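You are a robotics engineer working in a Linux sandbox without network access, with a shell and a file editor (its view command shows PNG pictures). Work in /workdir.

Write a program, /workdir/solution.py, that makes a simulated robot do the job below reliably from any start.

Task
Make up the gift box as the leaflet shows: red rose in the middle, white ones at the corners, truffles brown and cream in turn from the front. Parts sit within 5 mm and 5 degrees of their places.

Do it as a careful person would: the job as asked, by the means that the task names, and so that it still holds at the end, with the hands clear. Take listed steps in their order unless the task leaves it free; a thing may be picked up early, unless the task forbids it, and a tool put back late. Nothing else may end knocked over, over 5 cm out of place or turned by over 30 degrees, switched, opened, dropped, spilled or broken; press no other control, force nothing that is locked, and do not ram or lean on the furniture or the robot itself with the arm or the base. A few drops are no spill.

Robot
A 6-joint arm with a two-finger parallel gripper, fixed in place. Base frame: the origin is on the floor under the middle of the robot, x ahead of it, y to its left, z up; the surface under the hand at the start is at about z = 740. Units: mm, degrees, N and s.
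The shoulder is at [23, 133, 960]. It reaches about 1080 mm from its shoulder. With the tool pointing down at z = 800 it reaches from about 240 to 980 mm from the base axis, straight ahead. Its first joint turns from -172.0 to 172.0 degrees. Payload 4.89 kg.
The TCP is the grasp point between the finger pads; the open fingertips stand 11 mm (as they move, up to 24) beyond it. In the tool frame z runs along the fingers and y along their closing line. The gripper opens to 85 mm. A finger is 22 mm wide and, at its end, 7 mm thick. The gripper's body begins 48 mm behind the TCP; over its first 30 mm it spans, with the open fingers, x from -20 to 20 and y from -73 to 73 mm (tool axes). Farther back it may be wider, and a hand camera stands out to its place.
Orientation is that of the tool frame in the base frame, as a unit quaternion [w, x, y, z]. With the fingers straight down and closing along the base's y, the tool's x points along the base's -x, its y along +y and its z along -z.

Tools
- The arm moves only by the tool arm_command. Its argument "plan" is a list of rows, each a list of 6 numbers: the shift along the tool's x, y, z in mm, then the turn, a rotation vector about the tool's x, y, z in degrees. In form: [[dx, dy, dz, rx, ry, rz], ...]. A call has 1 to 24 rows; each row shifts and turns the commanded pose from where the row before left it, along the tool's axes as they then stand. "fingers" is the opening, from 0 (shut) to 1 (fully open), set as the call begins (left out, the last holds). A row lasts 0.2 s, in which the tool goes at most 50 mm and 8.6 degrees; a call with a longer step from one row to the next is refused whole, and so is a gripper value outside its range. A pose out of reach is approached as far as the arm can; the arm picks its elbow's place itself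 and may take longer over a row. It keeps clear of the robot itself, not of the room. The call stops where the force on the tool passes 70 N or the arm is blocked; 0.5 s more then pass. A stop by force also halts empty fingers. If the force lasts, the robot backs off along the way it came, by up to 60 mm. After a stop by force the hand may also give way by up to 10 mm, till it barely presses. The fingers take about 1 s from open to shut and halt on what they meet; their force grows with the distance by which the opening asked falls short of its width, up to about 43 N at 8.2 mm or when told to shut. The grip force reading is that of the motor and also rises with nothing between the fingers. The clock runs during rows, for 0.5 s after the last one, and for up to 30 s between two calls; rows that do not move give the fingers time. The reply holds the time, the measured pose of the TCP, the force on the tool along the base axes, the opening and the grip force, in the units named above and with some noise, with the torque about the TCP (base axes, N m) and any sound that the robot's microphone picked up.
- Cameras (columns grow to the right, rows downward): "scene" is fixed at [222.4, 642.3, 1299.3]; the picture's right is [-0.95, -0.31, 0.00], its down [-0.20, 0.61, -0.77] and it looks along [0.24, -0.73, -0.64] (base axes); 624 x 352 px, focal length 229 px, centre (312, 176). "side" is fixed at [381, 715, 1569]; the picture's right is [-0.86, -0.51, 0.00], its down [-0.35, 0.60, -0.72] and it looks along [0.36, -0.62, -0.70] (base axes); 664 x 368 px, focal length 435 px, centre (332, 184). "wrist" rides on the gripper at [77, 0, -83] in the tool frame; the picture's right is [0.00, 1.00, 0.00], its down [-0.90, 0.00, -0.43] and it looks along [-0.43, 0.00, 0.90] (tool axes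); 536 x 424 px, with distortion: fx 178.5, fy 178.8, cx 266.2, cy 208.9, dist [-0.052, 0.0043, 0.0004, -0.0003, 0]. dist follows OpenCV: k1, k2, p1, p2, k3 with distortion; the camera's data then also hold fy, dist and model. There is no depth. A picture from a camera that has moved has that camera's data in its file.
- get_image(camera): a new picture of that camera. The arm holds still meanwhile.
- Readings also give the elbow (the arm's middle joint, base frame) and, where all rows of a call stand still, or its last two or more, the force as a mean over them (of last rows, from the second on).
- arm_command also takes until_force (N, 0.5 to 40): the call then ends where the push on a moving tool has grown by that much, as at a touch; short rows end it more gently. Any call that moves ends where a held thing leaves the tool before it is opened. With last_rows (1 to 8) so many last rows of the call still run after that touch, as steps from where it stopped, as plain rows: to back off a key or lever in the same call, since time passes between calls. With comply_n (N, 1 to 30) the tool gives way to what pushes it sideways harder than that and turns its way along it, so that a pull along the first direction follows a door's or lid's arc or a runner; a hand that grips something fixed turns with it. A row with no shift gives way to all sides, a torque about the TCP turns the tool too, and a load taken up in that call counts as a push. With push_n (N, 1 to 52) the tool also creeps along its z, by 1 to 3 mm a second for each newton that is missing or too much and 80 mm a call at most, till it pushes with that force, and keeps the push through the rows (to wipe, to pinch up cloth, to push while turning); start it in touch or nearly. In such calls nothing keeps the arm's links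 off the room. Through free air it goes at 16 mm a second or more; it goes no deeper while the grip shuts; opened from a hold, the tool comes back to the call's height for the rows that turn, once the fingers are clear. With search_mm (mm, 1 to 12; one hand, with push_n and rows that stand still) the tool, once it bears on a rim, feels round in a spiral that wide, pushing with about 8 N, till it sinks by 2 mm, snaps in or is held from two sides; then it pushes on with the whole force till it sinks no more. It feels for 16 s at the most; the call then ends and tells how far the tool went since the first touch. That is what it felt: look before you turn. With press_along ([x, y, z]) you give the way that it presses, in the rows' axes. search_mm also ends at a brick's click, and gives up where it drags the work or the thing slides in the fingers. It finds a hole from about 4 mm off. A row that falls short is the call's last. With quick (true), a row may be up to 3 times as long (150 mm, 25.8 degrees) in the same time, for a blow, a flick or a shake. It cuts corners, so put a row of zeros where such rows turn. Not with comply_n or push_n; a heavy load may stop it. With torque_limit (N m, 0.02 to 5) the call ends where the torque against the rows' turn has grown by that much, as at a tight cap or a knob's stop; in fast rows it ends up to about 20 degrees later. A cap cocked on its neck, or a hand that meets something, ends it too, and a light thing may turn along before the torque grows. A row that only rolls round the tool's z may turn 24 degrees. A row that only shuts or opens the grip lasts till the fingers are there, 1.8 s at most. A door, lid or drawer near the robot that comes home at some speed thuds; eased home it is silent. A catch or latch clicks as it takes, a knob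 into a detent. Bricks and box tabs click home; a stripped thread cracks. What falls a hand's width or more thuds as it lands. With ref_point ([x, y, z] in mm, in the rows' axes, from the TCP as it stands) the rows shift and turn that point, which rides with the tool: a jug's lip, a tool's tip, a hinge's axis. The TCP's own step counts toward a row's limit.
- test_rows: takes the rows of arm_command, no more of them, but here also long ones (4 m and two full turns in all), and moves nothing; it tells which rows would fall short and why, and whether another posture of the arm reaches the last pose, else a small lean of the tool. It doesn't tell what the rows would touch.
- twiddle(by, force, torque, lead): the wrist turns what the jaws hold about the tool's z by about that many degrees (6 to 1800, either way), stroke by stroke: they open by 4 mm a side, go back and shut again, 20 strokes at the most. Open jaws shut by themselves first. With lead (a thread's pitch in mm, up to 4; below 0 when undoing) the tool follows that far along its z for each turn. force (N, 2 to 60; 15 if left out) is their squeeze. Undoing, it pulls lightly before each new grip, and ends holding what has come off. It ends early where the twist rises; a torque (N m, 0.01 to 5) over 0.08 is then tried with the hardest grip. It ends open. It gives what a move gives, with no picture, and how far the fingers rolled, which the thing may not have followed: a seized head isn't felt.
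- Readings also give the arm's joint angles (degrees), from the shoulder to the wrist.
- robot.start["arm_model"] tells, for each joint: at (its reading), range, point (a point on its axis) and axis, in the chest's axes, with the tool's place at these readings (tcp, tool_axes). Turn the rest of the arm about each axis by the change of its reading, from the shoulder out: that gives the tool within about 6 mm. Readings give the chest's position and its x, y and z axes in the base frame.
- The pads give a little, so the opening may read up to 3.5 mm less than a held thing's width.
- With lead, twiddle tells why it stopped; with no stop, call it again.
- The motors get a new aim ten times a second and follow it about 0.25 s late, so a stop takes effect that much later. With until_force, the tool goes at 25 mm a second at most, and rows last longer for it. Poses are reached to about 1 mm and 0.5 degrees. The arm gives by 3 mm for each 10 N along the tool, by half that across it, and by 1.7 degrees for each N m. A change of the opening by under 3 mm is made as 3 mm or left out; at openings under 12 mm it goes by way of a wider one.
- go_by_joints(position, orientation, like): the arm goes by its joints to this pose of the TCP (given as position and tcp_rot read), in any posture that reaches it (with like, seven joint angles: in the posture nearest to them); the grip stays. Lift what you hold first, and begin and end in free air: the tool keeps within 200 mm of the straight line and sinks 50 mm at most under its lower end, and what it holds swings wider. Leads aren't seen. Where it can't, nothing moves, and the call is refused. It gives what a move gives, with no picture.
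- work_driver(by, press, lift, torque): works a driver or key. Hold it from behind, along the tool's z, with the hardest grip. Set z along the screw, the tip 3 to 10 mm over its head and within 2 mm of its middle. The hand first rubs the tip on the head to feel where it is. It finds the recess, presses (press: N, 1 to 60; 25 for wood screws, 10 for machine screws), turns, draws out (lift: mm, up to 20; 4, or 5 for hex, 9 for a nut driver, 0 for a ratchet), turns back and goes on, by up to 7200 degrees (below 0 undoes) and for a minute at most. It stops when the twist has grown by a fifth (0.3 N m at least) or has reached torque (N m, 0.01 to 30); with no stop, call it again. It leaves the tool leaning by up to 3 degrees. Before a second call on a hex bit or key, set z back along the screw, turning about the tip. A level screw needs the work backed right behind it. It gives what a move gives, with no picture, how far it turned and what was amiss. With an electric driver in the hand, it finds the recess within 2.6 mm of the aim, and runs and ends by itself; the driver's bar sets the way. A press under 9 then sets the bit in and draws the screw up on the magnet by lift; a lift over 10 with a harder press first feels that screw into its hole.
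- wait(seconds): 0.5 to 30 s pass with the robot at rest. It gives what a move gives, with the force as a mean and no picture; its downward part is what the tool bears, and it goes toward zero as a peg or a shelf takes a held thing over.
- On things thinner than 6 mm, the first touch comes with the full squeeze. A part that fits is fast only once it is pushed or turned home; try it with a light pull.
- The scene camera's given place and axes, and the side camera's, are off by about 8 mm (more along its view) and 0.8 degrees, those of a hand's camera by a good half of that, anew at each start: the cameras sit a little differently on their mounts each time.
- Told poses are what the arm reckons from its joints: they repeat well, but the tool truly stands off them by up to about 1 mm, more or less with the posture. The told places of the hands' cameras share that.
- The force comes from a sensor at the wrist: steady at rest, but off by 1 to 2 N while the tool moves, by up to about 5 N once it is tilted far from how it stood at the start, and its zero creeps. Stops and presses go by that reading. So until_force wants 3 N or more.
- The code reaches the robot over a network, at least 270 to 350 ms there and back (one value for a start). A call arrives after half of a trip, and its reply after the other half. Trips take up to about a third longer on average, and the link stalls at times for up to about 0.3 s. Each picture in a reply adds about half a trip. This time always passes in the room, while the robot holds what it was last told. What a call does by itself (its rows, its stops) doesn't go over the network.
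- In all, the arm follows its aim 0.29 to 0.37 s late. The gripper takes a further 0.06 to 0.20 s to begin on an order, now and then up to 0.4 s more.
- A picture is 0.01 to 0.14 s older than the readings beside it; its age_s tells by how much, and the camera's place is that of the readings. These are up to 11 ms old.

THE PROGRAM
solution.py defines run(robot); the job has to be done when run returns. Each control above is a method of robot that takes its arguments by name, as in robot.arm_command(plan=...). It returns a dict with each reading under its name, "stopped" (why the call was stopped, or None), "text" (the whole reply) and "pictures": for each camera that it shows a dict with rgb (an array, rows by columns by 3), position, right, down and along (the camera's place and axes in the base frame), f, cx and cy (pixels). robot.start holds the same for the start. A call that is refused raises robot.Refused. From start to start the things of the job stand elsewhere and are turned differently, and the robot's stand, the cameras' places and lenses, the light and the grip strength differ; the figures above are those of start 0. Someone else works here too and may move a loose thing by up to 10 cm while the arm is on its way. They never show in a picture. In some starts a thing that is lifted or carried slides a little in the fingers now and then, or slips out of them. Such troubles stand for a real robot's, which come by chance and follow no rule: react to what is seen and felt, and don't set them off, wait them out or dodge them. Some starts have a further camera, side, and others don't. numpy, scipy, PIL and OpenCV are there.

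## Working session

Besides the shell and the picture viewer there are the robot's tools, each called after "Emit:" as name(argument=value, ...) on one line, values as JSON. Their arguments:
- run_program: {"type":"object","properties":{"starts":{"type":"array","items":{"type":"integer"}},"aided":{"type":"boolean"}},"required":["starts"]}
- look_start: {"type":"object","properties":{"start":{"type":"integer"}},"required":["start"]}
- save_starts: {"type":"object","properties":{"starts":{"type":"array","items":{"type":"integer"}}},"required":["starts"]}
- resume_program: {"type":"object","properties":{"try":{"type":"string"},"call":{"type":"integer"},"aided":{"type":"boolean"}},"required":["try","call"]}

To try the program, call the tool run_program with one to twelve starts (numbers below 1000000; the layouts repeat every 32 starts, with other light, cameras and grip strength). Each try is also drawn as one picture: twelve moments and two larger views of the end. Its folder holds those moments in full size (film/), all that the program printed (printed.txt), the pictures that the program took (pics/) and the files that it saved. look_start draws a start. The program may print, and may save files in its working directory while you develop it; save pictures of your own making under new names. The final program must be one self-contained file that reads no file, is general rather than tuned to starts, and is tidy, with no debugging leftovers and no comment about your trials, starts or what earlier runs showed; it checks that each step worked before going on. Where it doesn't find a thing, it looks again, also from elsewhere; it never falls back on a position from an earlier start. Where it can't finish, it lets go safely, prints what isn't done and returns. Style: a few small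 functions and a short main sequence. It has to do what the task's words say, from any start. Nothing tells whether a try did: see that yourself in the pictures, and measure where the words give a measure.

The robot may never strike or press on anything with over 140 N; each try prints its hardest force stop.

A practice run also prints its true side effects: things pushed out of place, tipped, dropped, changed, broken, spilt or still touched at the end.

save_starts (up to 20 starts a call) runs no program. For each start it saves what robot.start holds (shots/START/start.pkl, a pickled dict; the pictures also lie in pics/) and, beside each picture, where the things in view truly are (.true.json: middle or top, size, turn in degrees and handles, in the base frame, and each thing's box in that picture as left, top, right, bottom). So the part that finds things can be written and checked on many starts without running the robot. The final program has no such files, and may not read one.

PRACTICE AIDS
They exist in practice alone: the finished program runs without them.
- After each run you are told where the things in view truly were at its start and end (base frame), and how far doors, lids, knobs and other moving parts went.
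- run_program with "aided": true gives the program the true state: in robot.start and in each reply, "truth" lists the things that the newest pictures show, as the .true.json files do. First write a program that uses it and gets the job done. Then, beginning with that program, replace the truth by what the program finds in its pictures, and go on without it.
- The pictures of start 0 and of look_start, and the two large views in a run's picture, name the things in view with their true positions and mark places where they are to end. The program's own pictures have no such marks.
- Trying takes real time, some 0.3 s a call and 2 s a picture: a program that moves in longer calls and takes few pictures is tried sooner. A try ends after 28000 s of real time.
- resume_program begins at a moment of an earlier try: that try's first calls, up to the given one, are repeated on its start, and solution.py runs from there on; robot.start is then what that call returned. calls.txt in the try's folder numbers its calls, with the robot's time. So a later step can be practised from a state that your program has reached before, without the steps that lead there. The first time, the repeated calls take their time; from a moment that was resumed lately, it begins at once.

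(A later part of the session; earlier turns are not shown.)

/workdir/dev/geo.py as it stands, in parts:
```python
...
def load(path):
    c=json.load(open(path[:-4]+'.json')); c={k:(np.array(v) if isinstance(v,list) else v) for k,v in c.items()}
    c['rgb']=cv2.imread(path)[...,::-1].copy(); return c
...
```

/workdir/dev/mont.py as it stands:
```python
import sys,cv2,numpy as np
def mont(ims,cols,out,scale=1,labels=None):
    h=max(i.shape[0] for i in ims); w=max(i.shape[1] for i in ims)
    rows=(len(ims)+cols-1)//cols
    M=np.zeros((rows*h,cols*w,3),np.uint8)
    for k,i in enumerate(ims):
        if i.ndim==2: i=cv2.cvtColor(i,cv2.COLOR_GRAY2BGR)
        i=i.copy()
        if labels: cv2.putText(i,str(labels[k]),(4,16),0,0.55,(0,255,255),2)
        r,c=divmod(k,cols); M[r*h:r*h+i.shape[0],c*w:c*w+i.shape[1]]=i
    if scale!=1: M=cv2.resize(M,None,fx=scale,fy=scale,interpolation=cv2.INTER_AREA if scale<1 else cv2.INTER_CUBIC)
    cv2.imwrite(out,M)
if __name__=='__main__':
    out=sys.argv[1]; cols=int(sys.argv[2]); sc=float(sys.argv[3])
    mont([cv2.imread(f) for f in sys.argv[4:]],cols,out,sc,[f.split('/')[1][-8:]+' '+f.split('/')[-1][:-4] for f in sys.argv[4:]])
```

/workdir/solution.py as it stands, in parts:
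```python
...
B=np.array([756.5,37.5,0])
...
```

```bash
cd /workdir; python3 - <<'E'
import pickle,json,numpy as np
s=pickle.load(open('shots/0/start.pkl','rb'))
print(s.keys()); print(json.dumps(s['arm_model'],indent=0).replace('\n',' '))
for n in range(32):
    T={}
    import glob
    for f in glob.glob(f'shots/{n}/pics/*.true.json'):
        for t in json.load(open(f))['things']: T[(t['name'],tuple(t['centre']))]=t
    o=[]
    for t in T.values():
        x,y,_=t['centre']; r=np.hypot(x,y); az=np.degrees(np.arctan2(y,x))
        if 'foam' in t['name']: o.append('bar %4d %3d'%(r,abs((t['yaw']-az+90)%180-90)))
    o.sort(reverse=True)
    for k in ('insert','liner','box','divider'):
        for t in T.values():
            x,y,_=t['centre']; r=np.hypot(x,y); az=np.degrees(np.arctan2(y,x))
            if k in t['name']: o.append('%s %4d %4d'%(k[:3],r,(t['yaw']-az+180)%360-180))
    o.append('rose %d'%max([np.hypot(*t['centre'][:2]) for t in T.values() if 'rose' in t['name']] or [0]))
    print('%2d'%n,' | '.join(o))
E
```

```text
dict_keys(['stopped', 'text', 'time', 'position', 'tcp_rot', 'wrist_force', 'moment', 'finger_gap', 'grasp_force', 'joint angles', 'elbow', 'chest position', 'chest axes', 'pictures', 'arm_model'])
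{ "at": [ 15.41, 6.68, 0.0, 91.72, 98.48, 90.03, 15.33 ], "range": [ [ -170.0, 170.0 ], [ -95.0, 112.0 ], [ 0.0, 0.0 ], [ 2.0, 164.0 ], [ -66.0, 273.0 ], [ -170.0, 170.0 ], [ -175.0, 175.0 ] ], "point": [ [ 60.0, 0.0, 0.0 ], [ 23.3, 133.0, 0.0 ], [ 23.3, 133.0, 0.0 ], [ 105.8, 19.9, 422.1 ], [ 479.7, 122.9, 364.9 ], [ 445.9, 245.3, 364.9 ], [ 542.5, 271.9, 265.0 ] ], "axis": [ [ 0.0, 0.0, 1.0 ], [ -0.2657, 0.9641, 0.0 ], [ 0.0, 0.0, 0.0 ], [ -0.2657, 0.9641, 0.0 ], [ 0.2657, -0.9641, 0.0 ], [ -0.9641, -0.2657, -0.0015 ], [ 0.0016, -0.0002, -1.0 ] ], "slides": [ false, false, false, false, false, false, false ], "tcp": [ 542.7, 271.9, 123.0 ], "tool_axes": [ [ -1.0, -0.0012, -0.0016 ], [ -0.0012, 1.0, -0.0002 ], [ 0.0016, -0.0002, -1.0 ] ] }
 0 bar  983  24 | bar  946  13 | bar  860   8 | ins  798  169 | lin  677  -73 | box  758  -92 | div  609    5 | rose 954
 1 bar  977  15 | bar  938   2 | bar  845  13 | ins  828 -149 | lin  670  -58 | box  734  -81 | div  580    9 | rose 897
 2 bar 1083  37 | bar  891  14 | bar  864  10 | ins  872  -66 | lin  701  -68 | box  771  -94 | div  616    4 | rose 940
 3 bar 1000  85 | bar  909  18 | bar  817  15 | ins  835  -46 | lin  647  -69 | box  694  -90 | div  551  -15 | rose 870
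 4 bar 1033  18 | bar  931  25 | bar  899  65 | ins  786  -63 | lin  732  -62 | box  832  -96 | div  663  -17 | rose 958
 5 bar  987  52 | bar  969  25 | bar  916   5 | ins  826  122 | lin  735  -56 | box  781  -92 | div  611   14 | rose 912
 6 bar  954  57 | bar  893  10 | bar  845  14 | ins  826 -109 | lin  658  -57 | box  709  -83 | div  547    4 | rose 840
 7 bar  998  37 | bar  923  61 | bar  905  14 | ins  767  147 | lin  694  -60 | box  776 -106 | div  602  -19 | rose 968
 8 bar 1026  26 | bar  907  43 | bar  873  12 | ins  890  -71 | lin  690  -51 | box  800  -87 | div  634  -30 | rose 961
 9 bar 1049  46 | bar 1048  39 | bar  903  21 | ins  905  119 | lin  757  -64 | box  754  -84 | div  608   21 | rose 885
10 bar 1033  63 | bar  941  11 | bar  871  23 | ins  835   21 | lin  677  -71 | box  792  -91 | div  628   18 | rose 933
11 bar 1033  84 | bar  924  21 | bar  887  16 | ins  847  147 | lin  750   38 | box  763  -85 | div  643   14 | rose 904
12 bar  909  66 | bar  849  12 | bar  837  12 | ins  782   92 | lin  645  -66 | box  720  -92 | div  549  -11 | rose 883
13 bar 1038   1 | bar  878  16 | bar  827  15 | ins  871   59 | lin  668  -67 | box  738  -82 | div  597   13 | rose 857
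14 bar 1032  71 | bar  933  11 | bar  895  11 | ins  824 -138 | lin  705  -64 | box  786  -91 | div  627   20 | rose 925
15 bar 1067  60 | bar  947  13 | bar  924  10 | ins  889 -120 | lin  747  -75 | box  851  -86 | div  677   11 | rose 981
16 bar 1008  35 | bar 1005  35 | bar  850   5 | ins  866   16 | lin  675  -60 | box  708  -88 | div  542   -1 | rose 898
17 bar  954  19 | bar  890  12 | bar  805   9 | ins  866  118 | lin  657   16 | box  748  -92 | div  552  -12 | rose 945
18 bar 1020  37 | bar  871  23 | bar  857  15 | ins  874 -173 | lin  681   29 | box  706  -78 | div  553   11 | rose 841
19 bar  942  58 | bar  926  27 | bar  898   4 | ins  784    9 | lin  687  -70 | box  754  -97 | div  599   -6 | rose 949
20 bar  999  52 | bar  906  88 | bar  889  39 | ins  792  -59 | lin  747  -62 | box  819  -88 | div  654    7 | rose 993
21 bar  904  79 | bar  757   2 | bar  741  24 | ins  577  -72 | lin  572  -89 | box  707 -109 | div  564  -25 | rose 986
22 bar 1020  56 | bar  894  21 | bar  861  11 | ins  855   31 | lin  698  -73 | box  798  -95 | div  626  -42 | rose 947
23 bar  932  75 | bar  921   7 | bar  856   5 | ins  753  -49 | lin  688  -70 | box  799  -89 | div  645    8 | rose 969
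24 bar  847   6 | bar  731  35 | bar  668   9 | ins  520  101 | lin  482 -100 | box  683 -115 | div  491  -16 | rose 951
25 bar 1008  31 | bar  938  46 | bar  933  46 | ins  833  -55 | lin  731  -64 | box  818  -99 | div  642    4 | rose 998
26 bar 1036  31 | bar 1022  32 | bar  885  23 | ins  882 -148 | lin  731  -66 | box  803  -96 | div  613    2 | rose 940
27 bar  881  10 | bar  866  14 | bar  794   2 | ins  680  158 | lin  590  -12 | box  716 -103 | div  587   -7 | rose 944
28 bar 1054  19 | bar  979  23 | bar  957  27 | ins  963  115 | lin  772 -154 | box  838  -90 | div  659   -7 | rose 979
29 bar 1104  83 | bar 1031  17 | bar  953  27 | ins  835   27 | lin  756  -60 | box  826  -87 | div  651   -6 | rose 945
30 bar  912  68 | bar  860   9 | bar  774  10 | ins  607   29 | lin  578  -87 | box  745 -111 | div  555  -43 | rose 984
31 bar  943  52 | bar  931  15 | bar  884  14 | ins  740    6 | lin  671  -78 | box  763  -95 | div  603  -15 | rose 985
```

```bash
cd /workdir; python3 - <<'E'
import cv2,sys
sys.path.insert(0,'dev')
from mont import mont
mont([cv2.imread(f'shots/{n}/pics/000_wrist.png')[:330] for n in range(32)],5,'tmp/a.png',.72,list(range(32)))
import pickle,numpy as np
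for n in range(32):
    s=pickle.load(open(f'shots/{n}/start.pkl','rb')); p=s['position']; print(n,p,round(np.degrees(np.arctan2(p[1],p[0]))),s['chest position'],s['chest axes'][0],s['joint angles'],s['arm_model']['point'][0],s['pictures']['wrist']['rgb'].shape,s['pictures']['wrist']['f']) if n%3==0 or n==8 else 0
E
```

```text
0 [542.6, 271.9, 1083.0] 27 [0.1, -0.0, 960.1] [1.0, 0.0, 0.0] [15.4, 6.7, 0.0, 91.7, 98.5, 90.0, 15.3] [60.0, 0.0, 0.0] (424, 536, 3) 178.5
3 [588.2, 150.6, 1061.2] 14 [0.1, 0.1, 960.1] [1.0, 0.0, 0.0] [1.8, 6.6, 0.0, 95.0, 101.6, 90.0, 1.8] [60.0, 0.0, 0.0] (424, 536, 3) 178.5
6 [570.1, -131.6, 1042.8] -13 [-0.0, -0.1, 960.1] [1.0, 0.0004, 0.0] [-29.2, 4.1, 0.0, 100.6, 104.7, 90.0, -29.3] [60.0, 0.0, 0.0] (424, 536, 3) 178.5
8 [409.4, -470.1, 1015.7] -49 [0.0, 0.0, 960.0] [1.0, -0.0002, 0.0] [-66.6, 13.0, 0.0, 94.2, 107.3, 90.0, -66.7] [60.0, 0.0, 0.0] (424, 536, 3) 178.5
9 [567.7, 7.0, 1053.3] 1 [0.1, -0.0, 960.0] [1.0, 0.0, 0.0] [-14.5, 1.1, 0.0, 102.1, 103.3, 90.0, -14.5] [60.0, 0.0, 0.0] (424, 536, 3) 178.5
12 [549.5, 112.5, 1054.2] 12 [0.0, 0.0, 959.9] [1.0, 0.0004, 0.0] [-2.6, 0.3, 0.0, 102.8, 103.1, 89.9, -2.6] [60.0, 0.0, 0.0] (424, 536, 3) 178.5
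15 [459.6, -290.2, 991.7] -32 [0.0, -0.1, 960.0] [1.0, 0.0, 0.0] [-51.7, 1.7, 0.0, 111.1, 113.1, 90.1, -51.9] [60.0, 0.0, 0.0] (424, 536, 3) 178.5
18 [500.2, 252.1, 990.4] 27 [-0.1, -0.0, 960.2] [1.0, 0.0, 0.0] [14.5, 3.8, 0.0, 109.0, 112.7, 90.0, 14.5] [60.0, 0.0, 0.0] (424, 536, 3) 178.5
21 [299.9, -387.9, 994.0] -52 [0.1, -0.1, 960.1] [1.0, -0.0002, 0.0] [-75.3, -3.7, 0.0, 115.8, 112.2, 90.0, -75.4] [60.0, 0.0, 0.0] (424, 536, 3) 178.5
24 [293.4, -436.0, 1088.1] -56 [0.1, -0.0, 959.8] [1.0, 0.0, 0.0] [-77.5, -1.6, 0.0, 99.7, 98.0, 90.0, -77.5] [60.0, 0.0, 0.0] (424, 536, 3) 178.5
27 [284.1, -505.3, 1056.9] -61 [-0.0, 0.1, 959.9] [1.0, 0.0, 0.0] [-80.1, 7.2, 0.0, 95.0, 102.2, 90.0, -80.1] [60.0, 0.0, 0.0] (424, 536, 3) 178.5
30 [571.7, -224.1, 1095.9] -21 [0.0, 0.0, 959.8] [1.0, -0.0002, 0.0] [-37.6, 7.1, 0.0, 89.3, 96.4, 89.9, -37.3] [60.0, 0.0, 0.0] (424, 536, 3) 178.5
```

View /workdir/tmp/a.png

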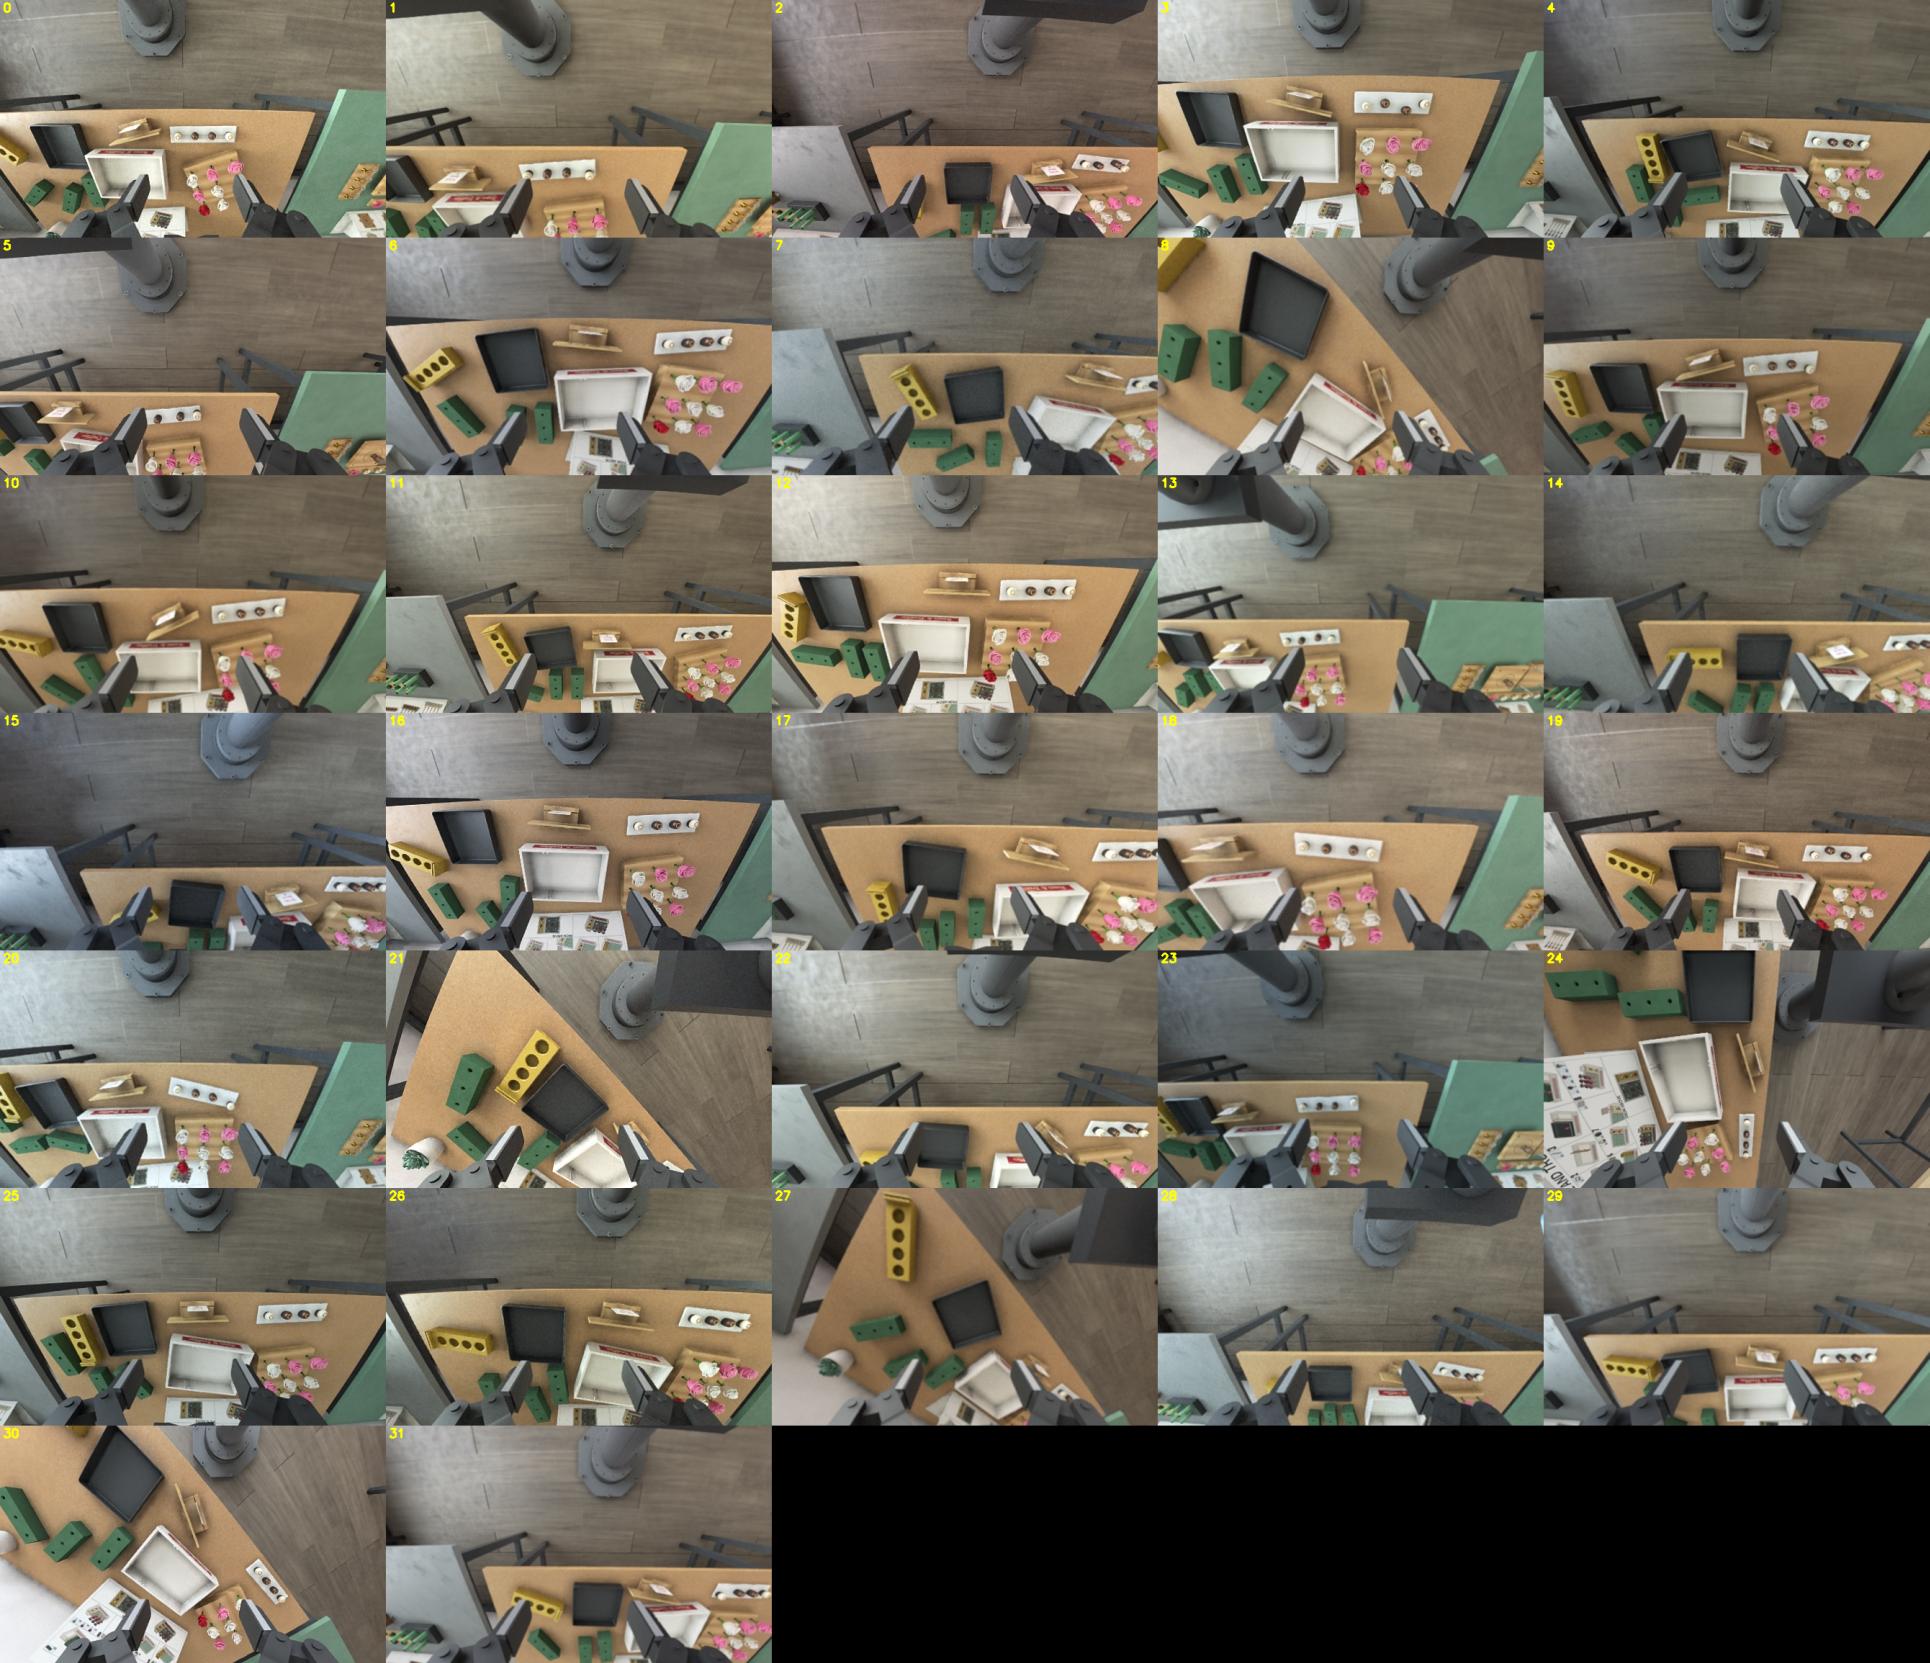

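```bash
mkdir -p /workdir/src; cd /workdir; cat > src/arm0.py <<'E'
import numpy as np, cv2, pickle
from scipy.spatial.transform import Rotation
UP=np.array([0,0,1.])
SHOULDER=np.array([60.,0,960])
def rot(v): return Rotation.from_rotvec(v,degrees=True).as_matrix()
def rotvec(R): return Rotation.from_matrix(R).as_rotvec(degrees=True)
def unit(a): return np.array([np.cos(np.radians(a)),np.sin(np.radians(a)),0])
def heading(v): return np.degrees(np.arctan2(v[1],v[0]))
def wrap(a,period=360): return (a+period/2)%period-period/2
def frame(p,R=np.eye(3)):
    T=np.eye(4); T[:3,:3]=R; T[:3,3]=p; return T
def hand(p,yaw,lean=(0,0,0)): return frame(p,rot(lean)@rot(UP*yaw)@np.diag([-1.,1,-1]))
def outward(p,deg): return -deg*unit(heading(p-SHOULDER)+90)
def bearing(T):
    w=T[:3,3]-242*T[:3,2]-SHOULDER
    return heading(w)-np.degrees(np.arcsin(134/np.hypot(*w[:2])))
def stretch(T):
    n=unit(bearing(T)+90); a=np.cross(n,T[:3,2])
    return np.linalg.norm(T[:3,3]-242*T[:3,2]-SHOULDER-134*n+100*a/np.linalg.norm(a))
def split(T):
    a=np.cross(-UP,T[:3,2]); lean=a/np.sinc(np.arccos(np.clip(-T[2,2],-1,1))/np.pi)*180/np.pi
    yaw=heading(-rot(-lean)@T[:3,0]); b=bearing(T)
    return np.r_[T[:3,3],b+wrap(yaw-b),lean]
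def tip(g): return np.interp(g,[0,10,25,40,55,70,85],[24.1,24.5,24.1,22.8,20.2,16.6,11.1])
class Arm:
    def __init__(s,robot): s.robot=robot; s.read(robot.start); s.log=[]
    def read(s,rep):
        s.rep=rep; s.T=frame(rep['position'],Rotation.from_quat(np.roll(rep['tcp_rot'],-1)).as_matrix()); s.p=s.T[:3,3]; return rep
    def move(s,T,step=45,say=False,**kw):
        a,b=split(s.T),split(T)
        n=int(max(np.linalg.norm((b-a)[:3])/step,(abs(b[3]-a[3])+np.linalg.norm((b-a)[4:]))/8))+1
        P=[hand(q[:3],q[3],q[4:]) for q in np.linspace(a,b,n+1)]
        D=[np.linalg.inv(u)@v for u,v in zip(P,P[1:])]
        rows=[[*map(float,d[:3,3]),*map(float,rotvec(d[:3,:3]))] for d in D]
        for i in range(0,n,24):
            if s.read(s.robot.arm_command(plan=rows[i:i+24],**kw))['stopped']: break
        print('go',T[:3,3].round(1),'err',(s.p-T[:3,3]).round(1),rotvec(s.T[:3,:3]@T[:3,:3].T).round(1),'st %.0f'%stretch(T),'F',s.rep['wrist_force'],'j',s.rep['joint angles'][3],s.rep['joint angles'][6],(s.rep['stopped'] or '')[:60])
        return s.rep['stopped']
    def shift(s,d,**kw): return s.move(frame(s.p+d,s.T[:3,:3]),**kw)
    def grip(s,g,n=1):
        s.read(s.robot.arm_command(plan=[[0.]*6]*n,fingers=float(g/85))); print('grip',g,s.rep['finger_gap'],s.rep['grasp_force']); return s.rep
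    def look(s,tag=''):
        r=s.read(s.robot.get_image(camera='wrist')); s.log.append((tag,s.T,r['finger_gap'],r['pictures']['wrist'],r.get('truth'))); return r
E
cat src/arm0.py > solution.py; cat >> solution.py <<'E'
def run(robot):
    a=Arm(robot); T={}
    def note(r):
        for t in r['truth']: T[(t['name'],tuple(t['centre']))]=t
    note(robot.start)
    def get(n): return [t for t in T.values() if n in t['name']]
    az=heading(a.p)
    p=560*unit(az)+UP*1100; a.move(hand(p,az,outward(p,15))); note(a.look('first'))
    box=get('box')[0]; B=np.array(box['centre'],float); B[2]=800; az=heading(B); by=box['yaw']+90
    def above(c,h,yaw,lean=(0,0,0),off=12):
        H=hand([0,0,0],yaw,lean); R=H[:3,:3]
        ray=R@np.array([-np.sin(np.radians(off)),0,np.cos(np.radians(off))])
        H[:3,3]=c-h*ray-R@[77,0,-83]
        while stretch(H)>805: H[:3,3]-=5*unit(heading(c))
        return H
    for d in (34,15,-4,-23,-42):
        a.move(above(800*unit(az+d)+UP*760,370,az+d+90,off=0)); note(a.look('survey'))
    a.move(above(B,280,by+90))
    for h,yaw,lean in ((240,90,0),(170,135,0),(170,45,18),(240,0,0),(170,0,-15),(170,-45,15),(170,-90,0),(240,-150,0)):
        a.move(above(B,h,by+yaw,lean*unit(by+yaw))); a.look('cal')
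    def hop(H):
        a.shift(UP*max(0,930-a.p[2])); a.move(H)
    for n,per,dy in (('divider',180,90),('liner',90,0),('foam',180,0),('insert',180,0)):
        for t in get(n):
            c=np.array([*t['centre'][:2],t['foot_top_z'][1]],float)
            if np.hypot(*c[:2])>1000: continue
            yaw=heading(c)+wrap(t['yaw']+dy+(90 if n=='insert' else 0)-heading(c),per)
            a.move(above(c,200,yaw,off=5)); a.look(n)
    a.move(above(B+UP*100,200,by))
    R=np.array([t['centre'] for t in get('rose')],float)
    for c in (R.mean(0),R[np.hypot(R[:,0],R[:,1]).argmax()],R[np.hypot(R[:,0],R[:,1]).argmin()]):
        c=np.array([*c[:2],835]); a.move(above(c,160,heading(c)+90,off=0)); a.look('rose')
    pickle.dump(a.log,open('log.pkl','wb'))
E
```

```text
(no output)
```

Emit:
run_program(starts=[32,34,35,40,47,53,56,61], aided=true)

```text
start 32: the program crashed; ended at 3 s after 2 calls; force stops 0; side effects: none; picture: runs/010_start32/film.png
truly, at the start (base frame, mm): wooden gift box middle [757.0, 39.0, 770.0], turned -90.0 degrees; plywood divider middle [603.0, 87.0, 771.0], turned 14.0 degrees; plastic liner middle [646.0, -205.0, 758.0], turned -91.0 degrees; foam bar middle [849.0, -140.0, 762.0], turned -1.0 degrees; foam bar middle [906.0, -274.0, 762.0], turned -30.0 degrees; foam bar middle [881.0, -438.0, 762.0], turned -51.0 degrees; short rose middle [760.0, 441.0, 795.0], turned -70.0 degrees; short rose middle [831.0, 469.0, 795.0], turned -30.0 degrees; short rose middle [740.0, 274.0, 795.0], turned 10.0 degrees; short rose middle [810.0, 300.0, 795.0], turned 50.0 degrees; short rose middle [884.0, 324.0, 795.0], turned 90.0 degrees; short rose middle [686.0, 414.0, 795.0], turned 130.0 degrees; short rose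 middle [855.0, 395.0, 795.0], turned 170.0 degrees; short rose middle [714.0, 343.0, 795.0], turned -150.0 degrees; short rose middle [785.0, 369.0, 795.0], turned -110.0 degrees; truffle insert middle [640.0, -478.0, 765.0], turned 133.0 degrees
truly, at the end (base frame, mm): wooden gift box middle [757.0, 39.0, 770.0], turned -90.0 degrees; plywood divider middle [603.0, 87.0, 771.0], turned 14.0 degrees; plastic liner middle [646.0, -205.0, 758.0], turned -91.0 degrees; foam bar middle [849.0, -140.0, 762.0], turned -1.0 degrees; foam bar middle [906.0, -274.0, 762.0], turned -30.0 degrees; foam bar middle [881.0, -438.0, 762.0], turned -51.0 degrees; short rose middle [760.0, 441.0, 795.0], turned -70.0 degrees; short rose middle [831.0, 469.0, 795.0], turned -30.0 degrees; short rose middle [740.0, 274.0, 795.0], turned 10.0 degrees; short rose middle [810.0, 300.0, 795.0], turned 50.0 degrees; short rose middle [884.0, 324.0, 795.0], turned 90.0 degrees; short rose middle [686.0, 414.0, 795.0], turned 130.0 degrees; short rose middle [855.0, 395.0, 795.0], turned 170.0 degrees; short rose middle [714.0, 343.0, 795.0], turned -150.0 degrees; short rose middle [785.0, 369.0, 795.0], turned -110.0 degrees; truffle insert middle [640.0, -478.0, 765.0], turned 133.0 degrees
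go [ 368.9  421.3 1100. ] err [-0.3 -0.2 -0.4] [ 0.  -0.  -0.1] st 489 F [-0.6, -0.6, -0.1] j 106.6 -11.4 
Traceback (most recent call last):
  File "solution.py", line 51, in run
    p=560*unit(az)+UP*1100; a.move(hand(p,az,outward(p,15))); note(a.look('first'))
                                                                   ~~~~~~^^^^^^^^^
  File "solution.py", line 43, in look
    r=s.read(s.robot.get_image(camera='wrist')); s.log.append((tag,s.T,r['finger_gap'],r['pictures']['wrist'],r.get('truth'))); return r
  File "solution.py", line 28, in read
    s.rep=rep; s.T=frame(rep['position'],Rotation.from_quat(np.roll(rep['tcp_rot'],-1)).as_matrix()); s.p=s.T[:3,3]; return rep
                         ~~~^^^^^^^^^^^^
KeyError: 'position'

start 34: the program crashed; ended at 3 s after 2 calls; force stops 0; side effects: none; picture: runs/010_start34/film.png
truly, at the start (base frame, mm): wooden gift box middle [770.0, 48.0, 770.0], turned -91.0 degrees; plywood divider middle [614.0, 51.0, 771.0], turned 9.0 degrees; plastic liner middle [658.0, -242.0, 758.0], turned -89.0 degrees; foam bar middle [850.0, -155.0, 762.0], turned 0.0 degrees; foam bar middle [857.0, -246.0, 762.0], turned -2.0 degrees; foam bar middle [1016.0, -376.0, 762.0], turned 122.0 degrees; short rose middle [775.0, 394.0, 795.0], turned -85.0 degrees; short rose middle [850.0, 403.0, 795.0], turned -45.0 degrees; short rose middle [713.0, 237.0, 795.0], turned -5.0 degrees; short rose middle [787.0, 244.0, 795.0], turned 35.0 degrees; short rose middle [865.0, 249.0, 795.0], turned 75.0 degrees; short rose middle [696.0, 386.0, 795.0], turned 115.0 degrees; short rose middle [855.0, 325.0, 795.0], turned 155.0 degrees; short rose middle [705.0, 310.0, 795.0], turned -165.0 degrees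; short rose middle [781.0, 317.0, 795.0], turned -125.0 degrees; truffle insert middle [743.0, -457.0, 765.0], turned -98.0 degrees
truly, at the end (base frame, mm): wooden gift box middle [770.0, 48.0, 770.0], turned -91.0 degrees; plywood divider middle [614.0, 51.0, 771.0], turned 9.0 degrees; plastic liner middle [658.0, -242.0, 758.0], turned -89.0 degrees; foam bar middle [850.0, -155.0, 762.0], turned 0.0 degrees; foam bar middle [857.0, -246.0, 762.0], turned -2.0 degrees; foam bar middle [1016.0, -376.0, 762.0], turned 122.0 degrees; short rose middle [775.0, 394.0, 795.0], turned -85.0 degrees; short rose middle [850.0, 403.0, 795.0], turned -45.0 degrees; short rose middle [713.0, 237.0, 795.0], turned -5.0 degrees; short rose middle [787.0, 244.0, 795.0], turned 35.0 degrees; short rose middle [865.0, 249.0, 795.0], turned 75.0 degrees; short rose middle [696.0, 386.0, 795.0], turned 115.0 degrees; short rose middle [855.0, 325.0, 795.0], turned 155.0 degrees; short rose middle [705.0, 310.0, 795.0], turned -165.0 degrees; short rose middle [781.0, 317.0, 795.0], turned -125.0 degrees; truffle insert middle [743.0, -457.0, 765.0], turned -98.0 degrees
go [ 439.9  346.5 1100. ] err [-0.9  0.   0.6] [-0.1 -0.   0.1] st 483 F [-0.1, 0.4, -0.6] j 107.5 -12.5 
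Traceback (most recent call last):
  File "solution.py", line 51, in run
    p=560*unit(az)+UP*1100; a.move(hand(p,az,outward(p,15))); note(a.look('first'))
                                                                   ~~~~~~^^^^^^^^^
  File "solution.py", line 43, in look
    r=s.read(s.robot.get_image(camera='wrist')); s.log.append((tag,s.T,r['finger_gap'],r['pictures']['wrist'],r.get('truth'))); return r
  File "solution.py", line 28, in read
    s.rep=rep; s.T=frame(rep['position'],Rotation.from_quat(np.roll(rep['tcp_rot'],-1)).as_matrix()); s.p=s.T[:3,3]; return rep
                         ~~~^^^^^^^^^^^^
KeyError: 'position'

start 35: the program crashed; ended at 2 s after 2 calls; force stops 0; side effects: none; picture: runs/010_start35/film.png
truly, at the start (base frame, mm): wooden gift box middle [694.0, -20.0, 770.0], turned -92.0 degrees; plywood divider middle [551.0, 16.0, 771.0], turned -14.0 degrees; plastic liner middle [585.0, -277.0, 758.0], turned -95.0 degrees; foam bar middle [789.0, -213.0, 762.0], turned 0.0 degrees; foam bar middle [839.0, -350.0, 762.0], turned -4.0 degrees; foam bar middle [841.0, -542.0, 762.0], turned -118.0 degrees; short rose middle [722.0, 346.0, 795.0], turned -90.0 degrees; short rose middle [798.0, 347.0, 795.0], turned -50.0 degrees; short rose middle [645.0, 196.0, 795.0], turned -10.0 degrees; short rose middle [719.0, 196.0, 795.0], turned 30.0 degrees; short rose middle [798.0, 193.0, 795.0], turned 70.0 degrees; short rose middle [643.0, 346.0, 795.0], turned 110.0 degrees; short rose middle [795.0, 270.0, 795.0], turned 150.0 degrees; short rose middle [644.0, 270.0, 795.0], turned -170.0 degrees; short rose middle [720.0, 269.0, 795.0], turned -130.0 degrees; truffle insert middle [603.0, -578.0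, 765.0], turned -90.0 degrees
truly, at the end (base frame, mm): wooden gift box middle [694.0, -20.0, 770.0], turned -92.0 degrees; plywood divider middle [551.0, 16.0, 771.0], turned -14.0 degrees; plastic liner middle [585.0, -277.0, 758.0], turned -95.0 degrees; foam bar middle [789.0, -213.0, 762.0], turned 0.0 degrees; foam bar middle [839.0, -350.0, 762.0], turned -4.0 degrees; foam bar middle [841.0, -542.0, 762.0], turned -118.0 degrees; short rose middle [722.0, 346.0, 795.0], turned -90.0 degrees; short rose middle [798.0, 347.0, 795.0], turned -50.0 degrees; short rose middle [645.0, 196.0, 795.0], turned -10.0 degrees; short rose middle [719.0, 196.0, 795.0], turned 30.0 degrees; short rose middle [798.0, 193.0, 795.0], turned 70.0 degrees; short rose middle [643.0, 346.0, 795.0], turned 110.0 degrees; short rose middle [795.0, 270.0, 795.0], turned 150.0 degrees; short rose middle [644.0, 270.0, 795.0], turned -170.0 degrees; short rose middle [720.0, 269.0, 795.0], turned -130.0 degrees; truffle insert middle [603.0, -578.0, 765.0], turned -90.0 degrees
go [ 542.5  138.8 1100. ] err [-0.4 -0.4 -0.3] [-0.   0.3 -0.1] st 475 F [-0.1, -0.3, 1.3] j 109.0 -15.5 
Traceback (most recent call last):
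  File "solution.py", line 51, in run
    p=560*unit(az)+UP*1100; a.move(hand(p,az,outward(p,15))); note(a.look('first'))
                                                                   ~~~~~~^^^^^^^^^
  File "solution.py", line 43, in look
    r=s.read(s.robot.get_image(camera='wrist')); s.log.append((tag,s.T,r['finger_gap'],r['pictures']['wrist'],r.get('truth'))); return r
  File "solution.py", line 28, in read
    s.rep=rep; s.T=frame(rep['position'],Rotation.from_quat(np.roll(rep['tcp_rot'],-1)).as_matrix()); s.p=s.T[:3,3]; return rep
                         ~~~^^^^^^^^^^^^
KeyError: 'position'

start 40: the program crashed; ended at 2 s after 2 calls; force stops 0; side effects: none; picture: runs/010_start40/film.png
truly, at the start (base frame, mm): wooden gift box middle [609.0, -519.0, 770.0], turned -128.0 degrees; plywood divider middle [496.0, -396.0, 771.0], turned -69.0 degrees; plastic liner middle [296.0, -624.0, 758.0], turned -116.0 degrees; foam bar middle [494.0, -720.0, 762.0], turned -43.0 degrees; foam bar middle [411.0, -809.0, 762.0], turned -20.0 degrees; foam bar middle [388.0, -950.0, 762.0], turned 139.0 degrees; short rose middle [855.0, -261.0, 795.0], turned -137.0 degrees; short rose middle [908.0, -315.0, 795.0], turned -97.0 degrees; short rose middle [694.0, -309.0, 795.0], turned -57.0 degrees; short rose middle [745.0, -363.0, 795.0], turned -17.0 degrees; short rose middle [796.0, -422.0, 795.0], turned 23.0 degrees; short rose middle [801.0, -204.0, 795.0], turned 63.0 degrees; short rose middle [850.0, -366.0, 795.0], turned 103.0 degrees; short rose middle [746.0, -258.0, 795.0], turned 143.0 degrees; short rose middle [798.0, -313.0, 795.0], turned -177.0 degrees; truffle insert middle [168.0, -874.0, 765.0], turned -151.0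 degrees
truly, at the end (base frame, mm): wooden gift box middle [609.0, -519.0, 770.0], turned -128.0 degrees; plywood divider middle [496.0, -396.0, 771.0], turned -69.0 degrees; plastic liner middle [296.0, -624.0, 758.0], turned -116.0 degrees; foam bar middle [494.0, -720.0, 762.0], turned -43.0 degrees; foam bar middle [411.0, -809.0, 762.0], turned -20.0 degrees; foam bar middle [388.0, -950.0, 762.0], turned 139.0 degrees; short rose middle [855.0, -261.0, 795.0], turned -137.0 degrees; short rose middle [908.0, -315.0, 795.0], turned -97.0 degrees; short rose middle [694.0, -309.0, 795.0], turned -57.0 degrees; short rose middle [745.0, -363.0, 795.0], turned -17.0 degrees; short rose middle [796.0, -422.0, 795.0], turned 23.0 degrees; short rose middle [801.0, -204.0, 795.0], turned 63.0 degrees; short rose middle [850.0, -366.0, 795.0], turned 103.0 degrees; short rose middle [746.0, -258.0, 795.0], turned 143.0 degrees; short rose middle [798.0, -313.0, 795.0], turned -177.0 degrees; truffle insert middle [168.0, -874.0, 765.0], turned -151.0 degrees
go [ 532.4 -173.7 1100. ] err [ 0.6 -0.1  0. ] [ 0.2  0.1 -0. ] st 475 F [-0.5, 0.8, 0.4] j 108.7 -19.1 
Traceback (most recent call last):
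  File "solution.py", line 51, in run
    p=560*unit(az)+UP*1100; a.move(hand(p,az,outward(p,15))); note(a.look('first'))
                                                                   ~~~~~~^^^^^^^^^
  File "solution.py", line 43, in look
    r=s.read(s.robot.get_image(camera='wrist')); s.log.append((tag,s.T,r['finger_gap'],r['pictures']['wrist'],r.get('truth'))); return r
  File "solution.py", line 28, in read
    s.rep=rep; s.T=frame(rep['position'],Rotation.from_quat(np.roll(rep['tcp_rot'],-1)).as_matrix()); s.p=s.T[:3,3]; return rep
                         ~~~^^^^^^^^^^^^
KeyError: 'position'

start 47: the program crashed; ended at 2 s after 2 calls; force stops 0; side effects: none; picture: runs/010_start47/film.png
truly, at the start (base frame, mm): wooden gift box middle [851.0, -13.0, 770.0], turned -87.0 degrees; plywood divider middle [677.0, 13.0, 771.0], turned 13.0 degrees; plastic liner middle [691.0, -285.0, 758.0], turned -98.0 degrees; foam bar middle [903.0, -200.0, 762.0], turned -2.0 degrees; foam bar middle [904.0, -283.0, 762.0], turned -4.0 degrees; foam bar middle [942.0, -503.0, 762.0], turned 91.0 degrees; short rose middle [834.0, 383.0, 795.0], turned -102.0 degrees; short rose middle [908.0, 369.0, 795.0], turned -62.0 degrees; short rose middle [729.0, 251.0, 795.0], turned -22.0 degrees; short rose middle [802.0, 237.0, 795.0], turned 18.0 degrees; short rose middle [878.0, 218.0, 795.0], turned 58.0 degrees; short rose middle [757.0, 399.0, 795.0], turned 98.0 degrees; short rose middle [890.0, 294.0, 795.0], turned 138.0 degrees; short rose middle [743.0, 324.0, 795.0], turned 178.0 degrees; short rose middle [817.0, 308.0, 795.0], turned -142.0 degrees; truffle insert middle [739.0, -495.0, 765.0], turned -154.0 degrees
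truly, at the end (base frame, mm): wooden gift box middle [851.0, -13.0, 770.0], turned -87.0 degrees; plywood divider middle [677.0, 13.0, 771.0], turned 13.0 degrees; plastic liner middle [691.0, -285.0, 758.0], turned -98.0 degrees; foam bar middle [903.0, -200.0, 762.0], turned -2.0 degrees; foam bar middle [904.0, -283.0, 762.0], turned -4.0 degrees; foam bar middle [942.0, -503.0, 762.0], turned 91.0 degrees; short rose middle [834.0, 383.0, 795.0], turned -102.0 degrees; short rose middle [908.0, 369.0, 795.0], turned -62.0 degrees; short rose middle [729.0, 251.0, 795.0], turned -22.0 degrees; short rose middle [802.0, 237.0, 795.0], turned 18.0 degrees; short rose middle [878.0, 218.0, 795.0], turned 58.0 degrees; short rose middle [757.0, 399.0, 795.0], turned 98.0 degrees; short rose middle [890.0, 294.0, 795.0], turned 138.0 degrees; short rose middle [743.0, 324.0, 795.0], turned 178.0 degrees; short rose middle [817.0, 308.0, 795.0], turned -142.0 degrees; truffle insert middle [739.0, -495.0, 765.0], turned -154.0 degrees
go [ 555.1  -73.7 1100. ] err [-0.4 -0.3  0.2] [ 0.2 -0.1 -0. ] st 474 F [0.5, 0.5, -0.4] j 109.4 -18.3 
Traceback (most recent call last):
  File "solution.py", line 51, in run
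    p=560*unit(az)+UP*1100; a.move(hand(p,az,outward(p,15))); note(a.look('first'))
                                                                   ~~~~~~^^^^^^^^^
  File "solution.py", line 43, in look
    r=s.read(s.robot.get_image(camera='wrist')); s.log.append((tag,s.T,r['finger_gap'],r['pictures']['wrist'],r.get('truth'))); return r
  File "solution.py", line 28, in read
    s.rep=rep; s.T=frame(rep['position'],Rotation.from_quat(np.roll(rep['tcp_rot'],-1)).as_matrix()); s.p=s.T[:3,3]; return rep
                         ~~~^^^^^^^^^^^^
KeyError: 'position'

start 53: the program crashed; ended at 3 s after 2 calls; force stops 0; side effects: none; picture: runs/010_start53/film.png
truly, at the start (base frame, mm): wooden gift box middle [639.0, -303.0, 770.0], turned -135.0 degrees; plywood divider middle [523.0, -212.0, 771.0], turned -48.0 degrees; plastic liner middle [393.0, -416.0, 758.0], turned -136.0 degrees; foam bar middle [558.0, -513.0, 762.0], turned -45.0 degrees; foam bar middle [536.0, -728.0, 762.0], turned -154.0 degrees; foam bar middle [327.0, -666.0, 762.0], turned 141.0 degrees; short rose middle [929.0, -75.0, 795.0], turned -142.0 degrees; short rose middle [977.0, -133.0, 795.0], turned -102.0 degrees; short rose middle [764.0, -107.0, 795.0], turned -62.0 degrees; short rose middle [810.0, -165.0, 795.0], turned -22.0 degrees; short rose middle [856.0, -229.0, 795.0], turned 18.0 degrees; short rose middle [880.0, -12.0, 795.0], turned 58.0 degrees; short rose middle [914.0, -179.0, 795.0], turned 98.0 degrees; short rose middle [821.0, -61.0, 795.0], turned 138.0 degrees; short rose middle [868.0, -121.0, 795.0], turned 178.0 degrees; truffle insert middle [287.0, -501.0, 765.0], turned -133.0 degrees
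truly, at the end (base frame, mm): wooden gift box middle [639.0, -303.0, 770.0], turned -135.0 degrees; plywood divider middle [523.0, -212.0, 771.0], turned -48.0 degrees; plastic liner middle [393.0, -416.0, 758.0], turned -136.0 degrees; foam bar middle [558.0, -513.0, 762.0], turned -45.0 degrees; foam bar middle [536.0, -728.0, 762.0], turned -154.0 degrees; foam bar middle [327.0, -666.0, 762.0], turned 141.0 degrees; short rose middle [929.0, -75.0, 795.0], turned -142.0 degrees; short rose middle [977.0, -133.0, 795.0], turned -102.0 degrees; short rose middle [764.0, -107.0, 795.0], turned -62.0 degrees; short rose middle [810.0, -165.0, 795.0], turned -22.0 degrees; short rose middle [856.0, -229.0, 795.0], turned 18.0 degrees; short rose middle [880.0, -12.0, 795.0], turned 58.0 degrees; short rose middle [914.0, -179.0, 795.0], turned 98.0 degrees; short rose middle [821.0, -61.0, 795.0], turned 138.0 degrees; short rose middle [868.0, -121.0, 795.0], turned 178.0 degrees; truffle insert middle [287.0, -501.0, 765.0], turned -133.0 degrees
go [ 358.5 -430.2 1100. ] err [-0.4  0.5  0. ] [ 0.3  0.1 -0.2] st 490 F [-0.5, 0.0, 0.2] j 106.3 -21.3 
Traceback (most recent call last):
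  File "solution.py", line 51, in run
    p=560*unit(az)+UP*1100; a.move(hand(p,az,outward(p,15))); note(a.look('first'))
                                                                   ~~~~~~^^^^^^^^^
  File "solution.py", line 43, in look
    r=s.read(s.robot.get_image(camera='wrist')); s.log.append((tag,s.T,r['finger_gap'],r['pictures']['wrist'],r.get('truth'))); return r
  File "solution.py", line 28, in read
    s.rep=rep; s.T=frame(rep['position'],Rotation.from_quat(np.roll(rep['tcp_rot'],-1)).as_matrix()); s.p=s.T[:3,3]; return rep
                         ~~~^^^^^^^^^^^^
KeyError: 'position'

start 56: the program crashed; ended at 4 s after 2 calls; force stops 0; side effects: none; picture: runs/010_start56/film.png
truly, at the start (base frame, mm): wooden gift box middle [342.0, -592.0, 770.0], turned -175.0 degrees; plywood divider middle [285.0, -401.0, 771.0], turned -71.0 degrees; plastic liner middle [89.0, -474.0, 758.0], turned 180.0 degrees; foam bar middle [124.0, -657.0, 762.0], turned -89.0 degrees; foam bar middle [72.0, -844.0, 762.0], turned 88.0 degrees; foam bar middle [-66.0, -729.0, 762.0], turned -131.0 degrees; short rose middle [696.0, -553.0, 795.0], turned -165.0 degrees; short rose middle [717.0, -626.0, 795.0], turned -125.0 degrees; short rose middle [532.0, -518.0, 795.0], turned -85.0 degrees; short rose middle [551.0, -589.0, 795.0], turned -45.0 degrees; short rose middle [568.0, -666.0, 795.0], turned -5.0 degrees; short rose middle [676.0, -477.0, 795.0], turned 35.0 degrees; short rose middle [642.0, -643.0, 795.0], turned 75.0 degrees; short rose middle [603.0, -498.0, 795.0], turned 115.0 degrees; short rose middle [622.0, -572.0, 795.0], turned 155.0 degrees; truffle insert middle [-131.0, -504.0, 765.0], turned -3.0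 degrees
truly, at the end (base frame, mm): wooden gift box middle [342.0, -592.0, 770.0], turned -175.0 degrees; plywood divider middle [285.0, -401.0, 771.0], turned -71.0 degrees; plastic liner middle [89.0, -474.0, 758.0], turned 180.0 degrees; foam bar middle [124.0, -657.0, 762.0], turned -89.0 degrees; foam bar middle [72.0, -844.0, 762.0], turned 88.0 degrees; foam bar middle [-66.0, -729.0, 762.0], turned -131.0 degrees; short rose middle [696.0, -553.0, 795.0], turned -165.0 degrees; short rose middle [717.0, -626.0, 795.0], turned -125.0 degrees; short rose middle [532.0, -518.0, 795.0], turned -85.0 degrees; short rose middle [551.0, -589.0, 795.0], turned -45.0 degrees; short rose middle [568.0, -666.0, 795.0], turned -5.0 degrees; short rose middle [676.0, -477.0, 795.0], turned 35.0 degrees; short rose middle [642.0, -643.0, 795.0], turned 75.0 degrees; short rose middle [603.0, -498.0, 795.0], turned 115.0 degrees; short rose middle [622.0, -572.0, 795.0], turned 155.0 degrees; truffle insert middle [-131.0, -504.0, 765.0], turned -3.0 degrees
go [ 151.6 -539.1 1100. ] err [ 0.6 -0.1  0.1] [0.  0.2 0. ] st 507 F [0.0, -0.3, 0.0] j 103.3 -21.5 
Traceback (most recent call last):
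  File "solution.py", line 51, in run
    p=560*unit(az)+UP*1100; a.move(hand(p,az,outward(p,15))); note(a.look('first'))
                                                                   ~~~~~~^^^^^^^^^
  File "solution.py", line 43, in look
    r=s.read(s.robot.get_image(camera='wrist')); s.log.append((tag,s.T,r['finger_gap'],r['pictures']['wrist'],r.get('truth'))); return r
  File "solution.py", line 28, in read
    s.rep=rep; s.T=frame(rep['position'],Rotation.from_quat(np.roll(rep['tcp_rot'],-1)).as_matrix()); s.p=s.T[:3,3]; return rep
                         ~~~^^^^^^^^^^^^
KeyError: 'position'

start 61: the program crashed; ended at 3 s after 2 calls; force stops 0; side effects: none; picture: runs/010_start61/film.png
truly, at the start (base frame, mm): wooden gift box middle [826.0, -19.0, 770.0], turned -89.0 degrees; plywood divider middle [651.0, -28.0, 771.0], turned -9.0 degrees; plastic liner middle [705.0, -273.0, 758.0], turned -82.0 degrees; foam bar middle [1016.0, -435.0, 762.0], turned -120.0 degrees; foam bar middle [1005.0, -235.0, 762.0], turned 4.0 degrees; foam bar middle [847.0, -437.0, 762.0], turned 0.0 degrees; short rose middle [802.0, 341.0, 795.0], turned -80.0 degrees; short rose middle [876.0, 356.0, 795.0], turned -40.0 degrees; short rose middle [754.0, 180.0, 795.0], turned 0.0 degrees; short rose middle [826.0, 194.0, 795.0], turned 40.0 degrees; short rose middle [904.0, 205.0, 795.0], turned 80.0 degrees; short rose middle [724.0, 327.0, 795.0], turned 120.0 degrees; short rose middle [887.0, 280.0, 795.0], turned 160.0 degrees; short rose middle [739.0, 252.0, 795.0], turned -160.0 degrees; short rose middle [814.0, 266.0, 795.0], turned -120.0 degrees; truffle insert middle [677.0, -490.0, 765.0], turned -8.0 degrees
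truly, at the end (base frame, mm): wooden gift box middle [826.0, -19.0, 770.0], turned -89.0 degrees; plywood divider middle [651.0, -28.0, 771.0], turned -9.0 degrees; plastic liner middle [705.0, -273.0, 758.0], turned -82.0 degrees; foam bar middle [1016.0, -435.0, 762.0], turned -120.0 degrees; foam bar middle [1005.0, -235.0, 762.0], turned 4.0 degrees; foam bar middle [847.0, -437.0, 762.0], turned 0.0 degrees; short rose middle [802.0, 341.0, 795.0], turned -80.0 degrees; short rose middle [876.0, 356.0, 795.0], turned -40.0 degrees; short rose middle [754.0, 180.0, 795.0], turned 0.0 degrees; short rose middle [826.0, 194.0, 795.0], turned 40.0 degrees; short rose middle [904.0, 205.0, 795.0], turned 80.0 degrees; short rose middle [724.0, 327.0, 795.0], turned 120.0 degrees; short rose middle [887.0, 280.0, 795.0], turned 160.0 degrees; short rose middle [739.0, 252.0, 795.0], turned -160.0 degrees; short rose middle [814.0, 266.0, 795.0], turned -120.0 degrees; truffle insert middle [677.0, -490.0, 765.0], turned -8.0 degrees
go [ 480.5  287.7 1100. ] err [-0.4  0.  -0.4] [-0.  0. -0.] st 480 F [-0.1, 0.1, 0.1] j 108.2 -13.4 
Traceback (most recent call last):
  File "solution.py", line 51, in run
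    p=560*unit(az)+UP*1100; a.move(hand(p,az,outward(p,15))); note(a.look('first'))
                                                                   ~~~~~~^^^^^^^^^
  File "solution.py", line 43, in look
    r=s.read(s.robot.get_image(camera='wrist')); s.log.append((tag,s.T,r['finger_gap'],r['pictures']['wrist'],r.get('truth'))); return r
  File "solution.py", line 28, in read
    s.rep=rep; s.T=frame(rep['position'],Rotation.from_quat(np.roll(rep['tcp_rot'],-1)).as_matrix()); s.p=s.T[:3,3]; return rep
                         ~~~^^^^^^^^^^^^
KeyError: 'position'
```

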